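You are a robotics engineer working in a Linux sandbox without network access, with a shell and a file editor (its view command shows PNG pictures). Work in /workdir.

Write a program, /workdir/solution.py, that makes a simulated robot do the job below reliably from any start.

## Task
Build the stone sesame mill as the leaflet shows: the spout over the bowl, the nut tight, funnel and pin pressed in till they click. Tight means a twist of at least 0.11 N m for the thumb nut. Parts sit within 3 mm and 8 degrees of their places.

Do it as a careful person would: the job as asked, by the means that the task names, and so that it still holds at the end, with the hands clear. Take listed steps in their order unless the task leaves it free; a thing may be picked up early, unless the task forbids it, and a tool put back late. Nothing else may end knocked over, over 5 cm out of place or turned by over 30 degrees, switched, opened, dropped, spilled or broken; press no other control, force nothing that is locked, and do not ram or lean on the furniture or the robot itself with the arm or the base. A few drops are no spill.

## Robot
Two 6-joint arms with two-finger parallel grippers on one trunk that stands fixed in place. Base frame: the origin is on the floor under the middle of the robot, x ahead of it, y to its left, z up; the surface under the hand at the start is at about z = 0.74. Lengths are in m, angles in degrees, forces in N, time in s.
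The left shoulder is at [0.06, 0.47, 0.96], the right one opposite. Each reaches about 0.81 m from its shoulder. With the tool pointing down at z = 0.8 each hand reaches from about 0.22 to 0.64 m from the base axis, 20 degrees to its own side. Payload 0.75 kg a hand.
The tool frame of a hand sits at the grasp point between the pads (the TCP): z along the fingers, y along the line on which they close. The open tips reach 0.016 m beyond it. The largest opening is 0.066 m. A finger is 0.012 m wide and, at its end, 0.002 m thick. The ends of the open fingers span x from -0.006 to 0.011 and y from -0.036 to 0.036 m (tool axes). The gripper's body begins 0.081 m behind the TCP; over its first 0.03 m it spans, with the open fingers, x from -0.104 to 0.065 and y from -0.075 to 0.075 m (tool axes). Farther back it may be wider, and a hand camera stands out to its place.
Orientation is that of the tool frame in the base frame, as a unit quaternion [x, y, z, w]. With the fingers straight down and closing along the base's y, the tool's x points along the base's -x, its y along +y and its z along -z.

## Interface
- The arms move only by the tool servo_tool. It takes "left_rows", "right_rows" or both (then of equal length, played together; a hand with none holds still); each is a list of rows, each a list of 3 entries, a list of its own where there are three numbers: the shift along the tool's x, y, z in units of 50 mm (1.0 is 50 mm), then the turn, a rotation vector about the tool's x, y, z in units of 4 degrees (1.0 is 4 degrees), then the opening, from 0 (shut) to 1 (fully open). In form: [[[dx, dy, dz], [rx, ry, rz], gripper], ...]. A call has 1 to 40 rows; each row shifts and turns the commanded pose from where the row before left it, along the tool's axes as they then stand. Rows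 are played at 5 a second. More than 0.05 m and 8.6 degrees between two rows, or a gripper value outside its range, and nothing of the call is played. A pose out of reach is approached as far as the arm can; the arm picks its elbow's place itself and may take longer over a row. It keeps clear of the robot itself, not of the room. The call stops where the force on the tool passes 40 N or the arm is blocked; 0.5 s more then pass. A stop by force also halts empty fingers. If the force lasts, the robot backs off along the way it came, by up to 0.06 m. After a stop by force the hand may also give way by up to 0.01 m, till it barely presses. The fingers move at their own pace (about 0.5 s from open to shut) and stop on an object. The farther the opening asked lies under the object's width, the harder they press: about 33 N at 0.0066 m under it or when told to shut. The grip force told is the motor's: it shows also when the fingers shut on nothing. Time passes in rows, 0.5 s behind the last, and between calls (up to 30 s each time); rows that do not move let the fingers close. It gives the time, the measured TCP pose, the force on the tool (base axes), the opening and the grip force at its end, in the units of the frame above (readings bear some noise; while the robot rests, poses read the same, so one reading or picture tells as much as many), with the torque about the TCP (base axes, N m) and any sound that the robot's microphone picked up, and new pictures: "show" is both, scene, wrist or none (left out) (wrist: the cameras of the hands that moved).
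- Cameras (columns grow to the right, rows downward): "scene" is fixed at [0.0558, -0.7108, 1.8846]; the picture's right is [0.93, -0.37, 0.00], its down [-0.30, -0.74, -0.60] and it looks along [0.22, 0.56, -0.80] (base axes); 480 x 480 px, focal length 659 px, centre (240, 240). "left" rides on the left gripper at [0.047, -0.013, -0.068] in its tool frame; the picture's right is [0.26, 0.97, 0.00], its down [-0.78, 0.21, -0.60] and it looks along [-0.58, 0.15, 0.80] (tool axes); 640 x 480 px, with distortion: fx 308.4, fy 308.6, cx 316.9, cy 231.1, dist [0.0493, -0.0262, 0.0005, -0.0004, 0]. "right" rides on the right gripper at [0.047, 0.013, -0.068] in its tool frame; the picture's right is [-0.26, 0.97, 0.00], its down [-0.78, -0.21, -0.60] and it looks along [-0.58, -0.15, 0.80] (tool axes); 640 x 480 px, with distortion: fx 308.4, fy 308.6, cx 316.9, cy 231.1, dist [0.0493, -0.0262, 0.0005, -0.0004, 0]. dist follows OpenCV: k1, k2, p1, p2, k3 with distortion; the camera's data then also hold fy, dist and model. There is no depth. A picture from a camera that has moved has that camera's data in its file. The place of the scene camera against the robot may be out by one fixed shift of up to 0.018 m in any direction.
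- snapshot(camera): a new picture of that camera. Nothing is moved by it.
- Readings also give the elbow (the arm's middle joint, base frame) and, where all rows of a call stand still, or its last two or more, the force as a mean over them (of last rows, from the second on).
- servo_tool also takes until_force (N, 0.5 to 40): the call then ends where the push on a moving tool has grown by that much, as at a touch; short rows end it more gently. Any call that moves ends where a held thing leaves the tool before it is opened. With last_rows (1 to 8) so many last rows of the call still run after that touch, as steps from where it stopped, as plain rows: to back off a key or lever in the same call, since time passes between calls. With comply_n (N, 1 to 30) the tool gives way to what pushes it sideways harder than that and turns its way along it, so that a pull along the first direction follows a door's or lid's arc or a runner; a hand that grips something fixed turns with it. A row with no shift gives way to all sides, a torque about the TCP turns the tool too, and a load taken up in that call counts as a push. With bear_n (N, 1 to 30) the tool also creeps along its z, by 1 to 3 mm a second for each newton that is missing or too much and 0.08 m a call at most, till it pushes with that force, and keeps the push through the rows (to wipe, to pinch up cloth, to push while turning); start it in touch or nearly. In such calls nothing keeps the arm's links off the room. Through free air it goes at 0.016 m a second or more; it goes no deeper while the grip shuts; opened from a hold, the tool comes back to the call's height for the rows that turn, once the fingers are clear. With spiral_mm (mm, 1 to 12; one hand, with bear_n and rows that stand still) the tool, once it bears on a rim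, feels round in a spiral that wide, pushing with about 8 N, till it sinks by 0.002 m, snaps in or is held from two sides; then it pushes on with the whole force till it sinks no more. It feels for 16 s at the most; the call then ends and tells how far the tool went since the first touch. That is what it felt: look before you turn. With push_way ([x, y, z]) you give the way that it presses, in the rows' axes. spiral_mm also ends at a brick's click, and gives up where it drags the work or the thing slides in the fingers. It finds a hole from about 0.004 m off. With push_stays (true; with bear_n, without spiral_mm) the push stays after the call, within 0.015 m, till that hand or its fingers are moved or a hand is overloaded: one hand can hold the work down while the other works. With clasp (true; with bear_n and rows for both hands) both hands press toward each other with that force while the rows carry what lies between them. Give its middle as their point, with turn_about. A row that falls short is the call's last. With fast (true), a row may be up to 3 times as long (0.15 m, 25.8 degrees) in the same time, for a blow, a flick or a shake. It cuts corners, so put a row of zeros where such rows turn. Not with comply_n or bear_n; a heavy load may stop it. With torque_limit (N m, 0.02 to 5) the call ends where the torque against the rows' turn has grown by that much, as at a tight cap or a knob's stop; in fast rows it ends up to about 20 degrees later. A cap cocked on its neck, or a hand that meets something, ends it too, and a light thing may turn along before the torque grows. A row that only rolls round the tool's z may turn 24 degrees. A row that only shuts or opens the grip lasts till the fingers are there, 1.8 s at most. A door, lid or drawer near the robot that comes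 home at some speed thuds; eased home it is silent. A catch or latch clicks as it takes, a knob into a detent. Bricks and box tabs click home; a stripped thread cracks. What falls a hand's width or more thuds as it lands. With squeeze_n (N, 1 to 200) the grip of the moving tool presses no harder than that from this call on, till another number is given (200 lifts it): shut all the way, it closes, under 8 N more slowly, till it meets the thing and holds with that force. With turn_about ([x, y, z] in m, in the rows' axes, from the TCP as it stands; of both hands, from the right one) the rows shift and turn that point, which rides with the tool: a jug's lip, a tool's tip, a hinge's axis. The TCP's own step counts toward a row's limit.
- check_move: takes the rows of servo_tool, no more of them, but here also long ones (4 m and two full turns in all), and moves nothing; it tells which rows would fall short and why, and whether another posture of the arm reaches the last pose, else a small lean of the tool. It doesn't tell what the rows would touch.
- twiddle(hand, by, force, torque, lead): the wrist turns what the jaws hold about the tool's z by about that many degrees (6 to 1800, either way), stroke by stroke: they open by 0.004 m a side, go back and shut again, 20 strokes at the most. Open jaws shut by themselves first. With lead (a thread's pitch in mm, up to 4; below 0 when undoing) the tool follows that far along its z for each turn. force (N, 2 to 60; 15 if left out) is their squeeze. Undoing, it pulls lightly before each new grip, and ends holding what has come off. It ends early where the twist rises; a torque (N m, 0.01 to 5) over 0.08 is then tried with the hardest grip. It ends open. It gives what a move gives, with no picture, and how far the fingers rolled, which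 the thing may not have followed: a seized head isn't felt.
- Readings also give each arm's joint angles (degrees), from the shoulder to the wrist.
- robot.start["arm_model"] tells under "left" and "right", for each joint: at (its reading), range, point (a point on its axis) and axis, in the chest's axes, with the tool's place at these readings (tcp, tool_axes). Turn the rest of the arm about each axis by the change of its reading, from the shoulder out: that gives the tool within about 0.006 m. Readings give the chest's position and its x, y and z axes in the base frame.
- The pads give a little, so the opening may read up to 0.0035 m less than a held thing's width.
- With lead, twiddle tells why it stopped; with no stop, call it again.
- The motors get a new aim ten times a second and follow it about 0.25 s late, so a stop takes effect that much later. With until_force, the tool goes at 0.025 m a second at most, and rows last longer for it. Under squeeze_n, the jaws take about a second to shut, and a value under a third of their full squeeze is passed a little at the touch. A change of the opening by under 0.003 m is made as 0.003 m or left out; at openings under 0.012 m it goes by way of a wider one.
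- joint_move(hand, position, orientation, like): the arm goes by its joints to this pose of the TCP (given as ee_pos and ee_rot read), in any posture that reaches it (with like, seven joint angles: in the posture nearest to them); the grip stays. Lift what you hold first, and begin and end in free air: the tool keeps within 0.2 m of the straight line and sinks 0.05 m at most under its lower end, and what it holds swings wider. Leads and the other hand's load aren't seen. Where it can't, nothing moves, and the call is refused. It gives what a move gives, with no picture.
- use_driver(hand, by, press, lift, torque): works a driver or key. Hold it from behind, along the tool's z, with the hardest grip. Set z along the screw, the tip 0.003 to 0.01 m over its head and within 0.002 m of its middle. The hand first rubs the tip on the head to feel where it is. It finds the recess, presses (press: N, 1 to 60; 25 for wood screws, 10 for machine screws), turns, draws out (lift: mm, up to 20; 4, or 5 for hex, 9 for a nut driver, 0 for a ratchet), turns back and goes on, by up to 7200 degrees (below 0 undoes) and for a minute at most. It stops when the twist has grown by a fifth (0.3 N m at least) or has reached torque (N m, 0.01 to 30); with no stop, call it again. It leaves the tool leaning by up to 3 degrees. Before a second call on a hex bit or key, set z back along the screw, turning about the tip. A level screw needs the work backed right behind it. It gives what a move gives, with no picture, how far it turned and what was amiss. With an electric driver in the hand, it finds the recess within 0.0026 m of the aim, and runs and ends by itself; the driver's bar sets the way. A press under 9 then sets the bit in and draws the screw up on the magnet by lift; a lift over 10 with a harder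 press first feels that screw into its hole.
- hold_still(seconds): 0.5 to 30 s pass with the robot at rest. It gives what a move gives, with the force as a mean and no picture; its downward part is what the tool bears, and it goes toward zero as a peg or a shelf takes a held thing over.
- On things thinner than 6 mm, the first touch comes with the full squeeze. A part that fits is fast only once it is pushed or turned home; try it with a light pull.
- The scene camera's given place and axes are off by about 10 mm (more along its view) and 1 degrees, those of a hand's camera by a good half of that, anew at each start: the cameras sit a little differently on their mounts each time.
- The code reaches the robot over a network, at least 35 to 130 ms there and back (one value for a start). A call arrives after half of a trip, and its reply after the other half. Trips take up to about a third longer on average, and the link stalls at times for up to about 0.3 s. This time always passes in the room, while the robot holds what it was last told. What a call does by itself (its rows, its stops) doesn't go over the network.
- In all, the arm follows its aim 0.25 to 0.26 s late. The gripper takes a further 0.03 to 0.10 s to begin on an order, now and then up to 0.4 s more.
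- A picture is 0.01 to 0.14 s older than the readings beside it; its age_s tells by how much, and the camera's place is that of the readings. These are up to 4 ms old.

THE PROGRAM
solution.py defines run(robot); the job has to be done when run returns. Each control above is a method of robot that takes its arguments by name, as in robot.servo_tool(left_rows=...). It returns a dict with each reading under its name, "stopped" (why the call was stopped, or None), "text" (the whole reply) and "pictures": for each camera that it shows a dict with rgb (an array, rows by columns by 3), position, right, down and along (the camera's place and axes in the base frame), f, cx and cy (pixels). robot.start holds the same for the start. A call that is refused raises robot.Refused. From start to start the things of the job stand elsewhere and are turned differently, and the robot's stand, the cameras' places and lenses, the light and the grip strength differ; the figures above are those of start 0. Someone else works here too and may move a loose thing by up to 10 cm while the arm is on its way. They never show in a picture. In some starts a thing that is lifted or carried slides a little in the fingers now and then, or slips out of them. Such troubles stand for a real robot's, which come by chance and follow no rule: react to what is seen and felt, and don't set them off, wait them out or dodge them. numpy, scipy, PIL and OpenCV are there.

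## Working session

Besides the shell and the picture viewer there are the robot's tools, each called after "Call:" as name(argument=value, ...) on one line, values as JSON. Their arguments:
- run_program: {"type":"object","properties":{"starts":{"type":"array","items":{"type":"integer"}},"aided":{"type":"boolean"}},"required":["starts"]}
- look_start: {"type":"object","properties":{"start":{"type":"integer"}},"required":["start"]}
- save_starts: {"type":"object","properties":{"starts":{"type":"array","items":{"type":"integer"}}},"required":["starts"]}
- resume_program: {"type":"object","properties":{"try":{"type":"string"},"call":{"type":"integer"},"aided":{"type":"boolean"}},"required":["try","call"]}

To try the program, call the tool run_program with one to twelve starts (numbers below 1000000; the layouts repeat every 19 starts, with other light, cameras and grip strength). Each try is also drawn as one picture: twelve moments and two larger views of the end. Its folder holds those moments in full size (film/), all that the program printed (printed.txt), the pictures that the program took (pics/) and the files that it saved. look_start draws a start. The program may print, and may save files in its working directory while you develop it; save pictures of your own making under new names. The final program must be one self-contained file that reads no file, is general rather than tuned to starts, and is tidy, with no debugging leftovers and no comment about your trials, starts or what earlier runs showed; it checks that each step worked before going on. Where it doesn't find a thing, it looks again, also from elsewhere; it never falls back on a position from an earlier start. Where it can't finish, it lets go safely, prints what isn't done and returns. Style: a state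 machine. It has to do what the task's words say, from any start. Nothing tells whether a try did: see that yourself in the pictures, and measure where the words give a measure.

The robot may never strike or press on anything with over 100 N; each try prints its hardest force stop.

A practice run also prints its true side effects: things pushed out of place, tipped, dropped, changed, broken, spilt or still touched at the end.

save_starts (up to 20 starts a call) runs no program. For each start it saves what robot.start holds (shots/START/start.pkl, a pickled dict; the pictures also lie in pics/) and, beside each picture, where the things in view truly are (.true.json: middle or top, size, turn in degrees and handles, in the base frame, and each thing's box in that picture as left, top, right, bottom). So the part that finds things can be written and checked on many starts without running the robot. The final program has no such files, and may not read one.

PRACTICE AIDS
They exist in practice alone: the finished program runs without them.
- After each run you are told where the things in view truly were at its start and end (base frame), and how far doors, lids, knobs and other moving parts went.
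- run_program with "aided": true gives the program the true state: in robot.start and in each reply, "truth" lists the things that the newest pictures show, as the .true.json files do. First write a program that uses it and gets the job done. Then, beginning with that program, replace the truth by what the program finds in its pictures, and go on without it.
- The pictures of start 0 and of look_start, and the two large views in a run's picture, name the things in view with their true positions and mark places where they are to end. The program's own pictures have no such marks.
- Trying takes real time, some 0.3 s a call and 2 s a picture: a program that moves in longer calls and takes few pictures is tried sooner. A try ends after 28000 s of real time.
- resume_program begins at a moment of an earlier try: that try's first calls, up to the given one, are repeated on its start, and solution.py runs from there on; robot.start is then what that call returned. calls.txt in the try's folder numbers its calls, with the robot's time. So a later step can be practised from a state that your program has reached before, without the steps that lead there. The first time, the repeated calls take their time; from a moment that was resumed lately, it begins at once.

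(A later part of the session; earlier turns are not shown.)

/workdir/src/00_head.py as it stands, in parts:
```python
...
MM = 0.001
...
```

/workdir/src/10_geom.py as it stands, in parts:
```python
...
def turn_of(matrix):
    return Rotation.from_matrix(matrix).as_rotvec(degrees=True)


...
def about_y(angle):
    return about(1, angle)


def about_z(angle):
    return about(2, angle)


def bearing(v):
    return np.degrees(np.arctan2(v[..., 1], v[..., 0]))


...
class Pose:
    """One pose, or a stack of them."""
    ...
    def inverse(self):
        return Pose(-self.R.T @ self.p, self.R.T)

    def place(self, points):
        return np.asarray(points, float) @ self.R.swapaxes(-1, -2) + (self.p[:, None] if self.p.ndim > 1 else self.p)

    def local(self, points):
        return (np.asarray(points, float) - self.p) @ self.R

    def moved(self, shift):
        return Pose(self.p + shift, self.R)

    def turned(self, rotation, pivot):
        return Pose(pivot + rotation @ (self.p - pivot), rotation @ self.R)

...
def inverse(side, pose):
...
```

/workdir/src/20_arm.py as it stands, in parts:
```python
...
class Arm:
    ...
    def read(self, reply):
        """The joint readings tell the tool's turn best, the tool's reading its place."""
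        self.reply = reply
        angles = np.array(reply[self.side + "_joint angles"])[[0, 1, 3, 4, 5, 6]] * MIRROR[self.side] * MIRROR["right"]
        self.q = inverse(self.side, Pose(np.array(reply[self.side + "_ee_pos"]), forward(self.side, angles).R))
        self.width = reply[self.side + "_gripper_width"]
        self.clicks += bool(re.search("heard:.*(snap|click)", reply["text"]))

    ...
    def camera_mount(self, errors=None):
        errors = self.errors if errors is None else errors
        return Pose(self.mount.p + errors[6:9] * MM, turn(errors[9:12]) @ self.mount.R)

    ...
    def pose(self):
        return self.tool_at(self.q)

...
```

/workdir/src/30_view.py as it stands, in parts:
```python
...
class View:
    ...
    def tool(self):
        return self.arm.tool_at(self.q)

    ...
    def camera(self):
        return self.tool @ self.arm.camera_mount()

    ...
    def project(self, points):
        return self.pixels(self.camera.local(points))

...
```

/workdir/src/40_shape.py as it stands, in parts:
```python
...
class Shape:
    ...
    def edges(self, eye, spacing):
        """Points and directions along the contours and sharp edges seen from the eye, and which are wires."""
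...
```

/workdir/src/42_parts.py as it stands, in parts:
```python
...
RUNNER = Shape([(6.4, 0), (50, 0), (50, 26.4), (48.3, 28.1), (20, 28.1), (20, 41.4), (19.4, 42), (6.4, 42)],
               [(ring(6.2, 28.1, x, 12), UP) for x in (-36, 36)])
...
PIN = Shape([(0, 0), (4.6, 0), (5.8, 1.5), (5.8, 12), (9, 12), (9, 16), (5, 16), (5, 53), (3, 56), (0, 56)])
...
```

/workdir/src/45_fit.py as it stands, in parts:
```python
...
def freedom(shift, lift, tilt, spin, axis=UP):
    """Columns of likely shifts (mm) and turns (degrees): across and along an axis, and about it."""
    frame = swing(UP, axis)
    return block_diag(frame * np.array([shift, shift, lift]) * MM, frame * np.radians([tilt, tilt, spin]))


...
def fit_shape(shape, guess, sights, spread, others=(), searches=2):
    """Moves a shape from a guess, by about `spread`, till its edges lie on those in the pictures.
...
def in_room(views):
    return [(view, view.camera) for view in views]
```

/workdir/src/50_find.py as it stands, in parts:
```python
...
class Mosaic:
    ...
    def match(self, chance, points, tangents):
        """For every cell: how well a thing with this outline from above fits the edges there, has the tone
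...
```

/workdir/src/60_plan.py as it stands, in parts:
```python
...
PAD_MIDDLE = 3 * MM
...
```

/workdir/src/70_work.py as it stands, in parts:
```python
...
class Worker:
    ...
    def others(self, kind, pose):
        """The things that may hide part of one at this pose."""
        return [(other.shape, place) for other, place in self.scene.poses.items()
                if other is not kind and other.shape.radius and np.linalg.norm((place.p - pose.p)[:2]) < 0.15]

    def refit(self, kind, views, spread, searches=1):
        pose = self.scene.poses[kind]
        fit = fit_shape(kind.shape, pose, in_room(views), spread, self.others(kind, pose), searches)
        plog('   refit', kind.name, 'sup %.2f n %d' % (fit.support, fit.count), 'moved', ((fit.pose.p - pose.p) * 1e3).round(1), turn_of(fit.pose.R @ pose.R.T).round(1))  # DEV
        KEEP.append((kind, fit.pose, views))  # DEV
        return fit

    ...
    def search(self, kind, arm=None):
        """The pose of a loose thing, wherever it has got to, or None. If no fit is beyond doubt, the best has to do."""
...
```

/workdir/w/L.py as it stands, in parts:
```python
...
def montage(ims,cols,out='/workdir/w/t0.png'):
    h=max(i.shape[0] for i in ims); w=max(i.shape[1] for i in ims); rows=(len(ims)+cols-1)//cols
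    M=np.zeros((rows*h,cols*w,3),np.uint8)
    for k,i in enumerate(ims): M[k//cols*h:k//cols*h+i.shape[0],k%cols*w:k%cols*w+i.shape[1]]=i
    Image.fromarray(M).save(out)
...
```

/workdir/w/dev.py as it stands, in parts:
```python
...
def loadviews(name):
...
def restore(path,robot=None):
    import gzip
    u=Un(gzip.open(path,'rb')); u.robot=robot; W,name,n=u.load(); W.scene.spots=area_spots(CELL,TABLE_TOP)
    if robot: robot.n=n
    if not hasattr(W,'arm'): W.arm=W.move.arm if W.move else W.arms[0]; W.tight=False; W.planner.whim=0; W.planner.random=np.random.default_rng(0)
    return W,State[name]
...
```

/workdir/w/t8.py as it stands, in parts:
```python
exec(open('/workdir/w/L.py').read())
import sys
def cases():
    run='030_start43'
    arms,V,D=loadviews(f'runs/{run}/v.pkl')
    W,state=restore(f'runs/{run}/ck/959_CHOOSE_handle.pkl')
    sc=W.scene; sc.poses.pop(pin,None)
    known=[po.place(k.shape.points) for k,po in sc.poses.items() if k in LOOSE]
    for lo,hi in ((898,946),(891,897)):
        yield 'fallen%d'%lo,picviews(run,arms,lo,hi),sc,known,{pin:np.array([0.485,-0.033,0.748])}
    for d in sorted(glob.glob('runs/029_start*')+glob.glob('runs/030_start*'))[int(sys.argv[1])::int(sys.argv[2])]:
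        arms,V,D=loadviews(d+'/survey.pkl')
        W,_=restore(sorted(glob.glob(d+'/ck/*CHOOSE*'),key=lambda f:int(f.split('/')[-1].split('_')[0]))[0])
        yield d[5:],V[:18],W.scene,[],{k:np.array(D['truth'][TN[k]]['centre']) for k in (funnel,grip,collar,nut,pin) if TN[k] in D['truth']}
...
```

```bash
cd /workdir; sed -E 's/dq \[[^]]*\]//' runs/031_start43/log.txt | cut -c1-220 | head -90
```

```text
ENTER handle pin n 806 t 1535
      down 14 lag [-0.7  0.7 -1.8]  F [-11.6, -14.7, 5.4] M [0.08, -0.18, -0.08] w 8.6 n 807
      down 0 lag [-0.6  1.1 -0.6]  F [-10.2, -13.9, 6.0] M [-0.1, 0.3, 0.13] w 8.6 n 808
      down 14 lag [-0.3  0.8  0. ]  F [-11.0, -12.0, 6.0] M [-0.12, 0.27, 0.12] w 8.6 n 810
      down 0 lag [ 0.1 -0.7 -1.1]  F [-10.5, -13.5, 6.4] M [-0.12, 0.3, 0.09] w 8.6 n 811
      probe 0 0 h 11.7 lag [0.2 1.6 7.6]  F [-10.9, -11.9, 10.4] M [-0.13, 0.32, 0.11] w 8.6 n 812
   in hand sup 0.76/0.74 [-29.8   0.1  14.2] moved [-0.1  0.1  0.2] [-0.   0.5 -0.2] wide [0. 0. 1.] [-0.  2. -0.] w 8.6
      down 14 lag [ 0.2 -0.9  1.8]  F [-6.8, -9.0, 5.2] M [-0.12, 0.29, 0.15] w 8.6 n 815
      down 0 lag [-0.8  0.8 -0.2]  F [-11.2, -12.7, 6.3] M [-0.11, 0.31, 0.1] w 8.6 n 816
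      probe 0 0 h 11.7 lag [0.1 0.9 7.6]  F [-8.1, -10.8, 8.9] M [-0.14, 0.32, 0.09] w 8.6 n 817
   in hand sup 0.76/0.75 [-29.8   0.1  14.2] moved [0.  0.  0.1] [ 0.   0.8 -0. ] wide [ 0.2 -0.1  1.5] [0.1 3.3 0.3] w 8.6
      down 14 lag [-0.7  0.2 -0.6]  F [-13.3, -14.1, 5.1] M [0.09, -0.21, -0.11] w 8.6 n 820
      down 0 lag [-0.6  0.6  0.2]  F [-5.9, -7.5, 4.0] M [-0.12, 0.32, 0.12] w 8.6 n 821
      probe 1 0 h 12.1 lag [-0.   1.3  7.9]  F [-11.4, -12.6, 10.7] M [-0.13, 0.33, 0.13] w 8.6 n 822
   in hand sup 0.77/0.77 [-29.8   0.1  14.2] moved [ 0.  -0.  -0.4] [ 0.  -0.3 -0. ] wide [ 0.1  0.  -0.5] [-0.  -0.4 -0.1] w 8.6
      down 14 lag [ 0.8 -0.3  0.7]  F [1.6, 2.6, 3.7] M [-0.08, 0.27, 0.1] w 8.6 n 825
      down 0 lag [ 0.5 -0.6 -2.6]  F [-10.0, -13.0, 6.3] M [-0.14, 0.36, 0.1] w 8.6 n 826
      down 14 lag [-0.8  0.1 -1.2]  F [-11.1, -12.9, 5.5] M [-0.16, 0.32, 0.07] w 8.6 n 828
      down 0 lag [-0.1 -0.2  0.2]  F [-10.3, -13.3, 5.7] M [-0.11, 0.31, 0.06] w 8.6 n 829
      probe -1 0 h 8.4 lag [-0.1 -0.   4.4]  F [-10.0, -11.9, 8.7] M [-0.12, 0.28, 0.12] w 8.6 n 830
   in hand sup 0.69/0.65 [-29.8   0.1  14.2] moved [ 0.1 -0.2  0.2] [-0.   0.1  0.1] wide [ 0.  -0.3  1. ] [0.  0.9 0.2] w 8.6
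      down 14 lag [ 1.3 -2.4 -0.8]  F [-11.3, -15.1, 4.9] M [0.03, -0.19, -0.05] w 8.6 n 833
      down 0 lag [ 0.8 -0.8  0.8]  F [-10.1, -13.1, 6.7] M [-0.11, 0.28, 0.09] w 8.6 n 834
      probe 0 1 h 12.0 lag [0.1 0.8 7.8]  F [-8.3, -10.1, 8.8] M [-0.12, 0.28, 0.09] w 8.6 n 835
   in hand sup 0.70/0.65 [-29.8   0.1  14.2] moved [ 0.1 -0.2  0.4] [-0.   0.2  0.1] wide [-0.  -0.3  2.4] [0.  2.3 0.2] w 8.6
      down 14 lag [0.3 0.6 1.5]  F [0.8, 0.3, 4.4] M [-0.13, 0.33, 0.13] w 8.6 n 838
      down 0 lag [ 0.6 -0.2 -1.1]  F [-7.9, -10.5, 4.5] M [0.09, 0.02, -0.07] w 8.6 n 839
      probe 0 -1 h 12.2 lag [1.1 0.2 7.9]  F [-8.6, -10.0, 10.0] M [-0.16, 0.29, 0.06] w 8.6 n 840
   in hand sup 0.75/0.74 [-29.8   0.1  14.2] moved [ 0.2 -0.2  0.3] [0.  0.3 0.2] wide [ 0.3  0.3 -2.2] [ 0.1 -2.  -0.3] w 8.6
      down 14 lag [ 0.9 -1.5 -1.3]  F [-12.8, -15.7, 4.6] M [0.1, -0.26, -0.1] w 8.6 n 843
      down 0 lag [-0.7 -0.2 -1. ]  F [-9.7, -12.4, 5.7] M [-0.11, 0.31, 0.09] w 8.6 n 844
      probe 2 0 h 12.1 lag [0.7 1.3 7.9]  F [-10.9, -13.3, 10.1] M [-0.12, 0.28, 0.13] w 8.6 n 845
   in hand sup 0.73/0.70 [-29.8   0.1  14.2] moved [ 0.2 -0.2  0.7] [0.  0.8 0.3] wide [ 0.3 -0.3  1.1] [0.1 1.9 0.4] w 8.6
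      down 14 lag [-1.1 -0.4 -7.2]  F [12.3, 16.1, -8.6] M [-0.13, 0.33, 0.11] w 8.6 n 848
      down 0 lag [-1.6  1.5  3.7]  F [-10.7, -13.1, 5.2] M [-0.09, 0.29, 0.11] w 8.6 n 849
      down 14 lag [-0.8  1.7  1.9]  F [-10.1, -13.5, 6.6] M [-0.23, 0.15, 0.22] w 8.6 n 851
      down 0 lag [-1.3  1.9  0.6]  F [-10.3, -12.2, 6.3] M [-0.13, 0.29, 0.1] w 8.6 n 852
      down 14 lag [-0.5  0.2  1.2]  F [-8.4, -10.6, 5.3] M [-0.14, 0.33, 0.14] w 8.6 n 854
      down 0 lag [-0.6  0.1 -1. ]  F [-10.6, -13.1, 5.8] M [-0.1, 0.31, 0.11] w 8.6 n 855
      probe -2 0 h 12.3 lag [0.6 1.6 8.1]  F [-9.7, -12.3, 10.9] M [-0.15, 0.32, 0.11] w 8.6 n 856
   in hand sup 0.74/0.72 [-29.8   0.1  14.2] moved [ 0.3 -0.5  0.4] [0.  0.3 0.6] wide [ 0.2 -0.6  0.6] [0.1 0.6 0.8] w 8.6
      down 14 lag [ 0.2 -1.2  0.6]  F [-9.8, -14.1, 5.0] M [-0.17, 0.17, 0.09] w 8.6 n 859
      down 0 lag [ 0.5 -0.4  0. ]  F [-10.9, -13.0, 6.6] M [-0.13, 0.31, 0.11] w 8.6 n 860
      probe 1 1 h 12.1 lag [1.6 0.7 7.8]  F [-7.9, -9.5, 9.7] M [-0.13, 0.27, 0.18] w 8.6 n 861
   in hand sup 0.73/0.70 [-29.8   0.1  14.2] moved [ 0.2 -0.2 -0. ] [-0.  -0.4  0.2] wide [ 0.2 -0.2 -0.4] [-0.  -1.   0.1] w 8.6
      down 14 lag [ 1.  -0.  -0.9]  F [-0.1, 0.4, 3.5] M [-0.11, 0.31, 0.12] w 8.6 n 864
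      down 0 lag [0.4 0.1 0.5]  F [-8.3, -9.9, 5.3] M [-0.11, 0.34, 0.11] w 8.6 n 865
      probe -1 -1 h 11.4 lag [0.3 1.  7.3]  F [-7.8, -9.4, 8.9] M [0.0, 0.14, 0.06] w 8.6 n 866
   in hand sup 0.68/0.71 [-29.8   0.1  14.2] moved [ 0.3 -0.1 -0.5] [-0.  -0.5  0.2] wide [ 0.3 -0.2 -0.7] [-0.  -1.   0.3] w 8.6
      down 14 lag [ 0.8 -0.9 -0.2]  F [-12.5, -14.3, 5.4] M [0.06, 0.02, -0.04] w 8.6 n 869
      down 0 lag [ 1. -0. -2.]  F [-11.9, -13.6, 6.4] M [-0.09, 0.29, 0.12] w 8.6 n 870
      down 14 lag [ 2.3 -2.1  2.6]  F [-6.3, -8.6, 5.0] M [-0.09, 0.34, 0.09] w 8.6 n 872
      down 0 lag [ 0.6 -0.9 -1. ]  F [-10.7, -13.7, 5.9] M [-0.15, 0.28, 0.12] w 8.6 n 873
      probe 1 -1 h 12.0 lag [-0.   1.   7.8]  F [-9.6, -11.1, 10.8] M [-0.13, 0.25, 0.07] w 8.6 n 874
   in hand sup 0.69/0.74 [-29.8   0.1  14.2] moved [ 0.3 -0.3  0. ] [ 0.  -0.2  0.4] wide [ 0.5  0.2 -3.3] [ 0.1 -4.1 -0.2] w 8.6
      down 14 lag [-2.   1.2 -4.8]  F [1.5, 2.1, 1.5] M [-0.12, 0.28, 0.14] w 8.6 n 877
      down 0 lag [-2.   0.7  3.3]  F [-8.6, -11.4, 5.2] M [-0.13, 0.31, 0.09] w 8.6 n 878
      down 14 lag [-1.2  1.8  2.6]  F [-5.8, -8.3, 4.8] M [-0.14, 0.31, 0.1] w 8.6 n 880
      down 0 lag [-2.5  1.6 -1.1]  F [-10.4, -13.0, 5.7] M [-0.13, 0.28, 0.08] w 8.6 n 881
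      down 14 lag [-1.1  0.8  0.5]  F [-8.3, -10.3, 5.4] M [-0.11, 0.31, 0.13] w 8.6 n 883
      down 0 lag [ 0.4  0.4 -1.9]  F [-11.0, -13.3, 6.3] M [-0.13, 0.35, 0.1] w 8.6 n 884
      probe -1 1 h 12.0 lag [0.9 0.6 7.8]  F [-7.6, -10.0, 10.2] M [-0.13, 0.33, 0.11] w 8.6 n 885
   in hand sup 0.68/0.67 [-29.8   0.1  14.2] moved [ 0.3 -0.5 -0.4] [-0.1 -0.7  0.6] wide [ 0.3 -0.4 -0.6] [-0.1 -1.4  0.4] w 8.6
TROUBLE the handle pin doesn't go on
RECOVER handle pin n 887 t 1686
CARRY handle pin n 888 t 1687
      over lag [ 1.4  0.7 -0.8]  F [11.3, 8.2, -7.0] M [0.09, -0.32, 0.03] w 8.6 n 890
   in hand sup 0.61/0.76 [-29.8   0.1  14.2] moved [-1.1 -0.2  1. ] [-0.  0.  0.] wide [-1.8 -0.5  1.4] [-0.  -3.1 -0. ] w 8.6
LOWER handle pin n 891 t 1697
      h 18.7 stuck 0 lag [ 0.9 -0.6  0.4]  F [-9.5, -8.3, 2.1] M [0.21, -0.19, -0.07] w 8.6 n 892
      h -2.1 stuck 0 lag [-0.3 -0.4  1.3]  F [-3.6, -3.0, 4.2] M [-0.13, 0.28, -0.05] w 8.6 n 893
RELEASE handle pin n 893 t 1700
      eased lag [-0.3 -0.4  1. ]  F [-2.7, -2.3, 4.3] M [-0.15, 0.29, -0.07] w 8.6 n 894
CHOOSE handle pin n 896 t 1702
LOCATE handle pin n 896 t 1702
   inspect handle pin right sup 0.47 moved [-2.9 -2.4 -0.4] tilt 97 yaw 46.8  hover -0.5 [ 0.4393 -0.1632  0.7579] [0.435, -0.167, 0.756] -53.0
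PLAN handle pin n 900 t 1708
   move 5.0 right True lean 90 [-14.5   0.   31. ]
AIM handle pin n 900 t 1708
   refit runner stone sup 0.38 n 213 moved [ 0.  -0.5 -0.1] [ 0.  -0.   0.5]
   runner turned by 0.3
PICK handle pin n 904 t 1714
   refit base sup 0.48 n 77 moved [-1.1  1.1  0.3] [-0.1 -0.   0.1]
   refit handle pin sup 0.60 n 68 moved [ 0.9  1.2 -0.7] [ 0.  -0.   0.5]
   refit handle pin sup 0.48 n 231 moved [ 0.6  0.6 -0.3] [-0.   0.   0.3]
      down 14 lag [0.9 0.8 0.7]  F [1.1, 0.0, 3.7] M [-0.23, 0.2, 0.06] w 21.1 n 909
      down 0 lag [1.1 0.9 0.5]  F [2.3, 1.2, 4.8] M [-0.29, 0.19, 0.05] w 21.1 n 910
   refit handle pin sup 0.53 n 341 moved [0.2 0.2 0.2] [ 0.1 -0.1  0.8]
      shut lag [1.1 0.9 0.2]  F [2.6, 0.7, 6.5] M [-0.15, 0.26, -0.04] w 8.6 n 912
   in hand sup 0.70/0.75 [-29.    0.2  15. ] moved [-1.5 -0.1  0.7] [-0.  -0.1 -0.1] wide [-2.  -0.3  1. ] [ 0.1 -2.2 -0.3] w 8.6
```

```bash
cd /workdir; sed -E 's/dq \[[^]]*\]//; s/ M \[[^]]*\]//' runs/031_start43/log.txt | grep -v "down 14\|down 0" | tail -n +48 | cut -c1-200 | head -90
```

```text
   refit handle pin sup 0.53 n 341 moved [0.2 0.2 0.2] [ 0.1 -0.1  0.8]
      shut lag [1.1 0.9 0.2]  F [2.6, 0.7, 6.5] w 8.6 n 912
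   in hand sup 0.70/0.75 [-29.    0.2  15. ] moved [-1.5 -0.1  0.7] [-0.  -0.1 -0.1] wide [-2.  -0.3  1. ] [ 0.1 -2.2 -0.3] w 8.6
CARRY handle pin n 914 t 1723
   call 915 servo_tool ['stopped in row 18 (right hand): the held thing left the tool; the commanded pose is now the measured one']
TROUBLE the right arm was stopped: stopped in row 18 (right hand): the held thing left the tool; the commanded pose is now the measured one
RECOVER handle pin n 915 t 1726
CHOOSE handle pin n 917 t 1728
LOCATE handle pin n 917 t 1728
   inspect handle pin right sup 0.09 moved [ 0.7 -0.1 -3.2] tilt 96 yaw -40.3  hover -1.3 [ 0.5421 -0.1512  0.7571] [0.542, -0.188, 0.756] -9.0
   seek handle pin [([0.55, -0.184, 0.761], 0.303, 0.47, 0.26), ([0.581, -0.027, 0.758], 0.245, 0.21, 0.104)]
   inspect handle pin right sup 0.46 moved [-2.   2.  -3.7] tilt 99 yaw 78.2  hover -2.1 [ 0.5478 -0.182   0.7574] [0.542, -0.188, 0.756] -9.0
PLAN handle pin n 934 t 1753
   move 5.6 right True lean 85 [-12.2   0.   34.1]
AIM handle pin n 934 t 1754
   refit runner stone sup 0.38 n 201 moved [-0.  -0.1 -0.1] [-0.  -0.1  0. ]
   runner turned by 0.4
PICK handle pin n 938 t 1759
   refit base sup 0.45 n 78 moved [-0.7  1.2  0.2] [-0.1  0.   0.1]
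   refit handle pin sup 0.48 n 80 moved [-0.9  0.1 -0.3] [-0.1  0.1 -0.4]
   refit handle pin sup 0.46 n 223 moved [-0.4  0.   0.2] [-0.   0.   0.4]
   refit handle pin sup 0.44 n 332 moved [-0.7  0.1  0.4] [-0.2  0.1 -0.1]
      shut lag [-0.4 -0.4 -0.5]  F [-13.6, -6.2, 3.2] w 8.6 n 950
   in hand sup 0.84/0.86 [33.6  0.2 15.2] moved [-0.3 -0.2  0.9] [-0.2 -2.4  0.4] wide [-0.2 -0.2  0.8] [-0.2 -2.8  0.4] w 8.6
CARRY handle pin n 952 t 1774
      over lag [-0.1  1.3 -0.8]  F [-11.4, -13.9, 2.1] w 8.4 n 954
   in hand sup 0.17/0.21 [33.6  0.2 15.2] moved [ 1.2  0.5 -0.1] [-0.  -0.   0.2] wide [ 1.6  0.6 -4.1] [-0.   1.8 -0.1] w 8.4
   refit base sup 0.51 n 77 moved [-0.8  1.1  0.3] [-0.  -0.   0.2]
ENTER handle pin n 956 t 1787
      probe 0 0 h -2.5 lag [ 0.1 -1.1 -6.3]  F [-7.9, -9.1, 6.6] w 6.5 n 962
LOWER handle pin n 962 t 1799
PUSH handle pin n 962 t 1799
      pushed h -2.5 lag [ 0.1 -1.1 -6.3]  F [-7.9, -9.1, 6.6] w 6.5 n 962
   in hand sup 0.12/0.19 [33.6  0.2 15.2] moved [-0.8 -1.2 -1. ] [ 0.   0.6 -0.1] wide [-4.9  0.1  5.9] [ -1.6 -12.2   0.8] w 6.5
RELEASE handle pin n 963 t 1799
      eased lag [ 1.5 -2.2 -1.4]  F [-10.3, -11.5, 6.1] w 6.5 n 964
PRESS handle pin n 966 t 1804
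   pressing left lean 55 [-46.  48.  72.  67.  37. -93.]
   refit handle pin sup 0.28 n 78 moved [ 0.8 -3.3  1.7] [-1.5 -3.6 -0. ]
   refit handle pin sup 0.29 n 50 moved [ 1.6  0.4 -1.1] [ 2.  -4.4  0. ]
      push 4 sunk 3.6 lag [-2.8  0.3 -9.2]  F [-2.2, 2.1, 2.9] w 0.0 n 978
TROUBLE the handle pin doesn't click
RECOVER handle pin n 981 t 1826
CHOOSE handle pin n 982 t 1827
FIND_MILL handle pin n 982 t 1828
   refit base sup 0.46 n 141 moved [-0.1 -0.6 -0.4] [ 0.1 -0.   0.1]
CHOOSE handle pin n 1032 t 1902
LOCATE handle pin n 1032 t 1903
   on seat sup 0.20 [1.3 1.5 1.6] tilt 0.9
   inspect handle pin left sup 0.18 moved [-0.6  1.   0.8] tilt 1 yaw -113.0  hover 123.4 [0.5638 0.1029 0.8948] [0.586, 0.106, 0.88] 85.0
   seek handle pin [([0.463, 0.055, 0.75], 0.067, 0.33, 0.084), ([0.593, -0.012, 0.757], 0.157, 0.19, 0.076), ([0.679, 0.139, 0.753], 0.154, 0.18, 0.069), ([0.678, 0.171, 0.755], 0.142, 0.17, 0.063)]
   inspect handle pin left sup 0.35 moved [1.1 2.4 0.1] tilt 95 yaw 67.1  hover -0.7 [0.4644 0.0573 0.7505] [0.586, 0.106, 0.88] 85.0
PLAN handle pin n 1052 t 1941
TROUBLE no grasp takes the handle pin to its place
RECOVER handle pin n 1052 t 1942
CHOOSE handle pin n 1052 t 1942
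LOCATE handle pin n 1052 t 1942
   inspect handle pin left sup 0.36 moved [-0.1  0.1  0. ] tilt 96 yaw 68.9  hover -0.5 [0.4643 0.0574 0.7505] [0.586, 0.106, 0.88] 85.0
PLAN handle pin n 1056 t 1948
TROUBLE no grasp takes the handle pin to its place
RECOVER handle pin n 1056 t 1949
CHOOSE handle pin n 1056 t 1949
LOCATE handle pin n 1056 t 1949
   inspect handle pin left sup 0.34 moved [ 1.   0.7 -0.6] tilt 94 yaw -116.0  hover -1.5 [0.4654 0.0581 0.7499] [0.586, 0.106, 0.88] 85.0
   seek handle pin [([0.593, -0.014, 0.754], 0.252, 0.25, 0.124), ([0.457, 0.042, 0.75], 0.117, 0.23, 0.078)]
   inspect handle pin right sup 0.15 moved [ 6.4 -0.5 -2.9] tilt 83 yaw -119.9  hover -3.2 [ 0.5996 -0.0146  0.7511] [0.586, 0.106, 0.88] 85.0
   inspect handle pin left sup 0.31 moved [ 1.2  1.9 -0.5] tilt 88 yaw 42.4  hover -3.3 [0.4587 0.0436 0.7495] [0.586, 0.106, 0.88] 85.0
   seek handle pin [([0.662, 0.184, 0.757], 0.19, 0.19, 0.084), ([0.248, -0.379, 0.743], 0.122, 0.19, 0.065), ([0.246, -0.013, 0.75], 0.11, 0.19, 0.064), ([0.582, -0.08, 0.751], 0.147, 0.14, 0.054)]
   inspect handle pin left sup 0.24 moved [ 4.8  0.1 -3.5] tilt 96 yaw 147.0  hover 2.3 [0.6671 0.1842 0.7533] [0.586, 0.106, 0.88] 85.0
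   inspect handle pin right sup 0.12 moved [-3.7  0.6  1.4] tilt 96 yaw 91.8  hover -6.1 [ 0.2439 -0.3784  0.7449] [0.586, 0.106, 0.88] 85.0
   inspect handle pin left sup 0.15 moved [4.4 0.6 4.4] tilt 95 yaw -87.7  hover 3.0 [ 0.2506 -0.0124  0.7542] [0.586, 0.106, 0.88] 85.0
   inspect handle pin right sup 0.11 moved [-1.3 -2.1  3. ] tilt 91 yaw 8.7  hover -0.9 [ 0.5802 -0.0816  0.754 ] [0.586, 0.106, 0.88] 85.0
PLAN handle pin n 1135 t 2082
TROUBLE no grasp takes the handle pin to its place
RECOVER handle pin n 1135 t 2083
CHOOSE handle pin n 1136 t 2084
LOCATE handle pin n 1136 t 2085
   inspect handle pin left sup 0.39 moved [-0.2  0.5  0.7] tilt 94 yaw -113.6  hover -0.7 [0.4652 0.0586 0.7506] [0.586, 0.106, 0.88] 85.0
PLAN handle pin n 1141 t 2094
TROUBLE no grasp takes the handle pin to its place
RECOVER handle pin n 1141 t 2094
CHOOSE handle pin n 1141 t 2094
LOCATE handle pin n 1141 t 2094
   inspect handle pin left sup 0.37 moved [-0.7 -1.4 -0.7] tilt 94 yaw 67.3  hover -1.4 [0.4645 0.0572 0.7499] [0.586, 0.106, 0.88] 85.0
PLAN handle pin n 1145 t 2100
TROUBLE no grasp takes the handle pin to its place
RECOVER handle pin n 1145 t 2101
CHOOSE handle pin n 1145 t 2101
FINISH handle pin n 1145 t 2101
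   TRUTH base [0.561, 0.102, 0.826] -114.0 0 | sesame bowl [110.  -1.  39.] yaw 125 tilt 0 | catch pan [14.  0. 74.] yaw 0 tilt 0 | furrowed millstone [-0.  1. 98.] yaw 1 tilt 0 | runner stone [ -0.  
```

View /workdir/runs/031_start43/film.png

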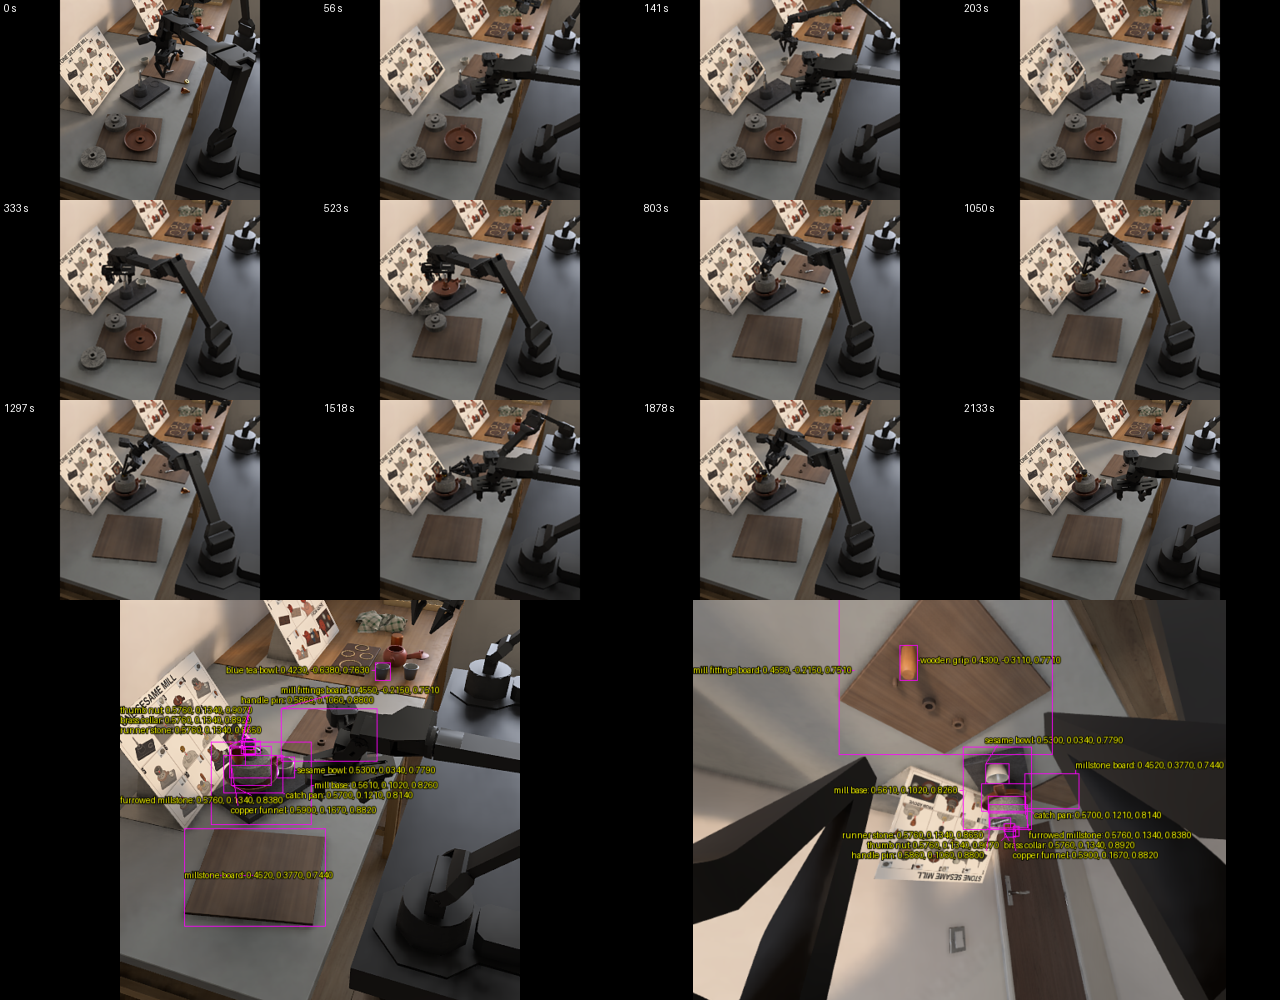

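```bash
cd /workdir; export OMP_NUM_THREADS=1; cat > w/t9.py <<'EOF'
exec(open('/workdir/w/L.py').read())
run='031_start43'
arms,V,D=loadviews(f'runs/{run}/v.pkl')
W,state=restore('runs/030_start43/ck/806_ENTER_handle.pkl')
sc=W.scene; ims=[]
K=[(n,Pose(*p),[V[i] for i in idx]) for n,p,idx in D['keep']]
held=[(p,vs[0]) for n,p,vs in K if n=='handle pin' and len(vs)==1 and vs[0].width<.012]
seat=W.seat(pin)
for p,v in held:
    if np.linalg.norm((p.p-seat.p)[:2])>.03: continue
    po=sc.poses[runner]; oth=W.others(runner,po); oth=[o for o in oth if o[0] is not PIN]+[(PIN,p)]
    f=fit_shape(RUNNER,po,in_room([v]),freedom(2.5,1.5,.3,1),oth,2)
    d=(f.pose.place([.036,0,.028])-po.place([.036,0,.028]))
    sight=about_z(bearing(seat.p-v.camera.p))
    print('sup %.2f n %d'%(f.support,f.count),(d*1e3).round(1),'sight',(d@sight*1e3).round(1),turn_of(f.pose.R@po.R.T).round(1))
    if len(ims)<1 or v is held[-2][1] or v is held[-1][1] or v is held[-3][1]:
        im=v.rgb.copy()
        for sh,q,c in ((RUNNER,f.pose,(0,255,0)),(PIN,p,(255,0,0))):
            P,T,w=sh.edges(q.local(v.camera.p),.003)
            for px in v.project(q.place(P)): cv2.circle(im,(int(px[0]),int(px[1])),1,c,-1)
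        ims.append(im)
montage(ims,2)
EOF
python w/t9.py
```

```text
sup 0.00 n 0 [0. 0. 0.] sight [0. 0. 0.] [0. 0. 0.]
sup 0.00 n 0 [0. 0. 0.] sight [0. 0. 0.] [0. 0. 0.]
sup 0.00 n 0 [0. 0. 0.] sight [0. 0. 0.] [0. 0. 0.]
sup 0.00 n 0 [0. 0. 0.] sight [0. 0. 0.] [0. 0. 0.]
sup 0.00 n 0 [0. 0. 0.] sight [0. 0. 0.] [0. 0. 0.]
sup 0.00 n 0 [0. 0. 0.] sight [0. 0. 0.] [0. 0. 0.]
sup 0.00 n 0 [0. 0. 0.] sight [0. 0. 0.] [0. 0. 0.]
sup 0.00 n 0 [0. 0. 0.] sight [0. 0. 0.] [0. 0. 0.]
sup 0.00 n 0 [0. 0. 0.] sight [0. 0. 0.] [0. 0. 0.]
sup 0.00 n 0 [0. 0. 0.] sight [0. 0. 0.] [0. 0. 0.]
sup 0.00 n 0 [0. 0. 0.] sight [0. 0. 0.] [0. 0. 0.]
sup 0.00 n 0 [0. 0. 0.] sight [0. 0. 0.] [0. 0. 0.]
sup 0.00 n 0 [0. 0. 0.] sight [0. 0. 0.] [0. 0. 0.]
sup 0.47 n 86 [ 0.3  0.1 -0.1] sight [ 0.3 -0.1 -0.1] [ 0.1 -0.1 -0. ]
sup 0.51 n 136 [-0.2  0.3 -0.6] sight [-0.2  0.3 -0.6] [-0.  -0.2  0.5]
```

View /workdir/w/t0.png

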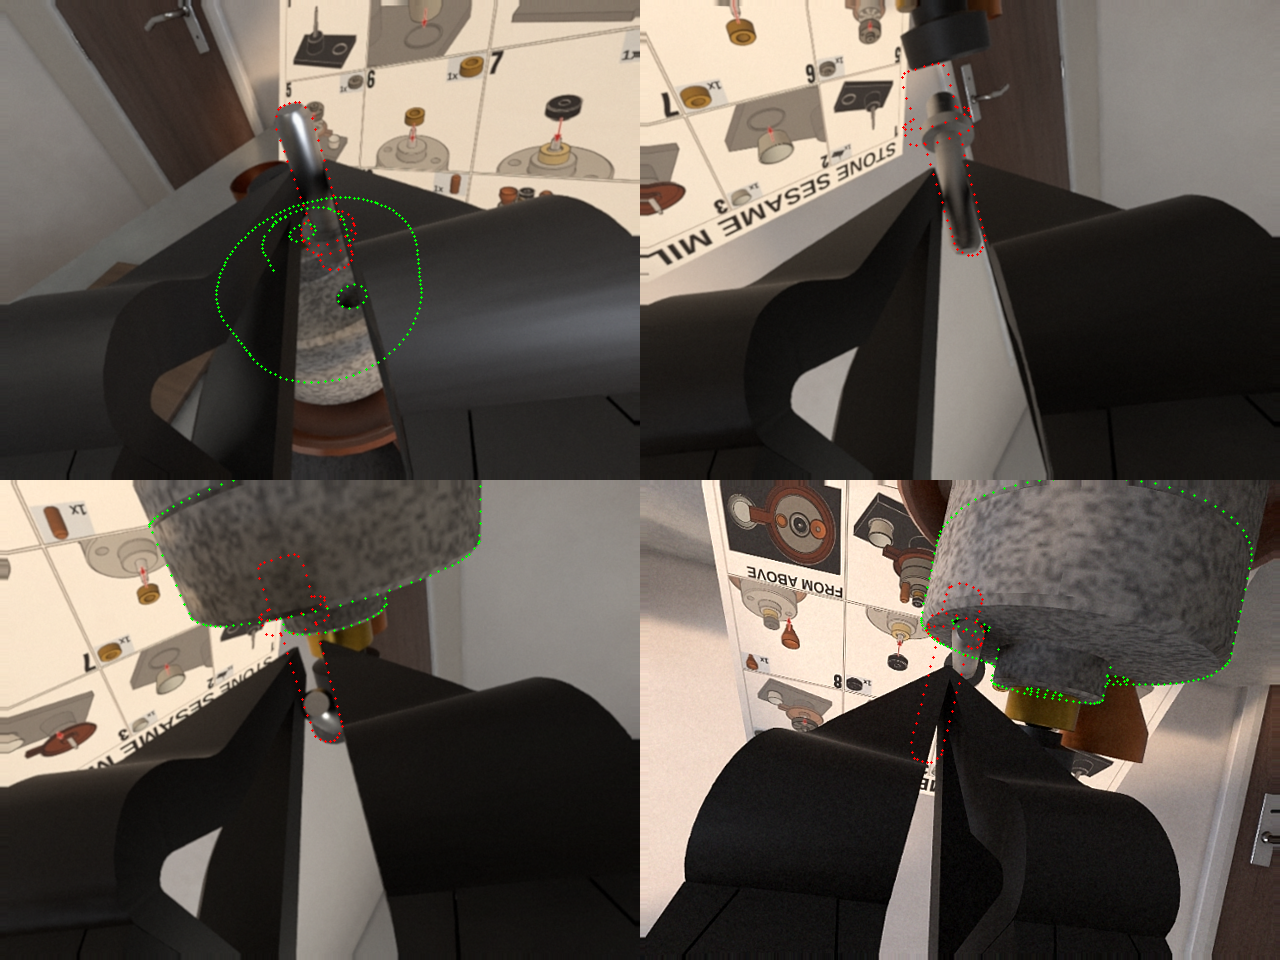

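```bash
cd /workdir; cat > w/s1.py <<'EOF'
import re,glob,sys,collections,numpy as np
S=collections.defaultdict(list); H=collections.defaultdict(list)
for f in sorted(sum([glob.glob(f'runs/{r}_start*/log.txt') for r in sys.argv[1:]],[])):
    kind=None
    for l in open(f):
        m=re.match(r'([A-Z_]+) (.*?) ?n \d+',l)
        if m and m[1]!='TROUBLE': kind=m[2]
        m=re.search(r'in hand sup ([\d.]+)/([\d.]+)',l)
        if m: S[kind].append((max(float(m[1]),float(m[2])),f[5:16]))
        m=re.search(r'probe (\S+) (\S+) h (\S+)',l)
        if m: H[kind].append(float(m[3]))
for k,v in S.items(): v.sort(); print(k,len(v),'med',v[len(v)//2][0],v[:6])
for k,v in H.items(): print(k,sorted(v))
EOF
python w/s1.py 029 030
```

```text
bowl 53 med 0.46 [(0.36, '029_start29'), (0.36, '029_start36'), (0.37, '030_start41'), (0.37, '030_start43'), (0.38, '029_start29'), (0.38, '029_start29')]
catch pan 47 med 0.59 [(0.36, '030_start42'), (0.4, '029_start19'), (0.4, '030_start39'), (0.42, '030_start39'), (0.43, '029_start19'), (0.43, '030_start43')]
furrowed stone 52 med 0.6 [(0.41, '029_start32'), (0.43, '030_start42'), (0.46, '029_start19'), (0.46, '029_start36'), (0.48, '029_start35'), (0.48, '030_start42')]
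runner stone 46 med 0.61 [(0.39, '029_start36'), (0.42, '030_start39'), (0.44, '030_start39'), (0.48, '030_start38'), (0.49, '029_start19'), (0.52, '030_start48')]
brass collar 44 med 0.71 [(0.47, '030_start44'), (0.48, '029_start21'), (0.56, '029_start19'), (0.57, '029_start32'), (0.58, '030_start42'), (0.58, '030_start42')]
thumb nut 57 med 0.67 [(0.4, '029_start36'), (0.42, '030_start43'), (0.43, '030_start43'), (0.45, '029_start19'), (0.47, '029_start32'), (0.5, '029_start32')]
funnel 30 med 0.69 [(0.51, '030_start38'), (0.51, '030_start42'), (0.53, '030_start38'), (0.54, '030_start40'), (0.55, '030_start44'), (0.6, '029_start37')]
handle pin 40 med 0.72 [(0.41, '030_start41'), (0.43, '030_start41'), (0.56, '030_start38'), (0.57, '030_start39'), (0.57, '030_start47'), (0.58, '030_start41')]
wooden grip 26 med 0.59 [(0.49, '030_start40'), (0.51, '030_start42'), (0.52, '030_start44'), (0.54, '029_start37'), (0.54, '030_start38'), (0.54, '030_start47')]
bowl [-1.6, -1.5, -1.5, -1.4, -1.2, -1.1, -1.1, -1.1, -1.1, -1.0, -1.0, -0.9, -0.8, -0.8, -0.8, -0.7, -0.7, -0.7, -0.6, -0.6, -0.5, -0.5, 0.2, 0.3, 1.5, 2.0, 2.4, 2.7]
catch pan [91.9, 92.3, 93.3, 93.6, 93.9, 93.9, 94.2, 94.7, 94.7, 95.1, 95.1, 95.2, 95.2, 95.2, 95.5, 95.6, 95.9, 96.0, 96.0, 96.1, 96.5, 98.5]
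furrowed stone [79.6, 80.2, 80.3, 80.4, 80.4, 80.5, 80.9, 80.9, 81.1, 81.1, 81.2, 81.2, 81.8, 81.8, 81.8, 81.9, 81.9, 81.9, 82.0, 82.0, 82.1, 84.7]
runner stone [56.4, 56.5, 56.5, 57.2, 57.5, 57.5, 57.7, 58.4, 58.5, 58.6, 58.7, 59.4, 59.4, 59.4, 59.6, 59.6, 59.8, 60.0, 60.4, 60.7, 61.6, 61.8, 66.7, 69.0]
brass collar [11.6, 14.2, 14.3, 14.4, 14.9, 15.0, 15.0, 15.0, 15.1, 15.5, 15.7, 15.7, 15.7, 15.9, 16.2, 16.3, 16.7, 16.8, 17.2, 17.7, 17.9, 18.3]
thumb nut [7.1, 7.2, 7.3, 7.5, 7.5, 7.7, 7.8, 7.8, 8.0, 8.1, 8.4, 8.4, 8.6, 8.7, 8.8, 8.8, 8.9, 8.9, 9.0, 9.1, 9.5, 10.7, 10.9, 11.9, 12.2, 12.2, 12.3, 12.6, 12.6, 12.7, 12.7, 12.8, 12.8, 13.8]
funnel [1.2, 1.4, 1.4, 1.5, 1.6, 1.6, 1.9, 2.2, 2.5, 2.7, 3.2, 3.7, 5.7]
handle pin [6.0, 6.3, 6.5, 6.7, 6.7, 7.0, 7.0, 7.0, 7.2, 7.2, 7.3, 7.5, 7.7, 7.8, 7.9, 11.0, 11.6, 11.8, 11.9, 11.9]
wooden grip [28.9, 29.1, 29.7, 29.9, 30.2, 30.7, 30.8, 30.9, 30.9, 31.0, 31.0, 31.2, 40.3, 40.7]
```

```bash
cd /workdir; export OMP_NUM_THREADS=1; cat > w/t9.py <<'EOF'
exec(open('/workdir/w/L.py').read())
run='031_start43'
arms,V,D=loadviews(f'runs/{run}/v.pkl')
K=[(n,Pose(*p),[V[i] for i in idx]) for n,p,idx in D['keep']]
held=[(p,vs[0]) for n,p,vs in K if n=='handle pin' and len(vs)==1 and .004<vs[0].width<.012]
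ims=[]
for p,v in held[-3:-1]:
    taken=v.tool.inverse()@p; res=[]
    t0=time.time()
    for a in range(-90,91,15):
      for s in (-8,0,8):
        g=taken.turned(about_y(a),np.array([PAD_MIDDLE,0,taken.place([0,0,.034])[2]])); g=g.moved(s*MM*g.axis)
        spread=np.diag(np.r_[np.array([4,.8,4])*MM,np.radians([.8,9,.8])])
        f=fit_shape(PIN,g,[(v,v.arm.camera_mount())],spread,(),2); res.append((f.support,a,s,f))
    res.sort(key=lambda e:-e[0]); print(time.time()-t0,[(round(float(r[0]),2),r[1],r[2],r[3].count,turn_of(r[3].pose.R@taken.R.T).round(0)[1],(r[3].pose.p*1e3).round(0)) for r in res[:5]])
    im=v.rgb.copy(); q=v.tool@res[0][3].pose
    P,T,w=PIN.edges(q.local(v.camera.p),.002)
    im=cv2.resize(im,None,fx=2,fy=2)
    for px in v.project(q.place(P)): cv2.circle(im,(int(px[0]*2+.5),int(px[1]*2+.5)),1,(255,0,0),-1)
    ims.append(im[50:600,400:900])
montage(ims,2)
EOF
python w/t9.py
```

```text
0.4185059070587158 [(0.86, 0, 0, 66, np.float64(-0.0), array([33.,  0., 16.])), (0.86, -15, 0, 65, np.float64(-0.0), array([33.,  0., 16.])), (0.85, 30, -8, 66, np.float64(-0.0), array([33.,  0., 16.])), (0.85, 15, 0, 66, np.float64(-0.0), array([33.,  0., 16.])), (0.62, 15, 8, 25, np.float64(-5.0), array([19.,  0., 18.]))]
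0.40834784507751465 [(0.53, -45, 0, 63, np.float64(-49.0), array([19., -0., 47.])), (0.53, -60, 0, 63, np.float64(-49.0), array([19., -0., 47.])), (0.52, -75, 0, 63, np.float64(-49.0), array([19., -0., 47.])), (0.5, -75, -8, 62, np.float64(-49.0), array([19., -0., 47.])), (0.5, -30, 0, 63, np.float64(-49.0), array([19., -0., 47.]))]
```

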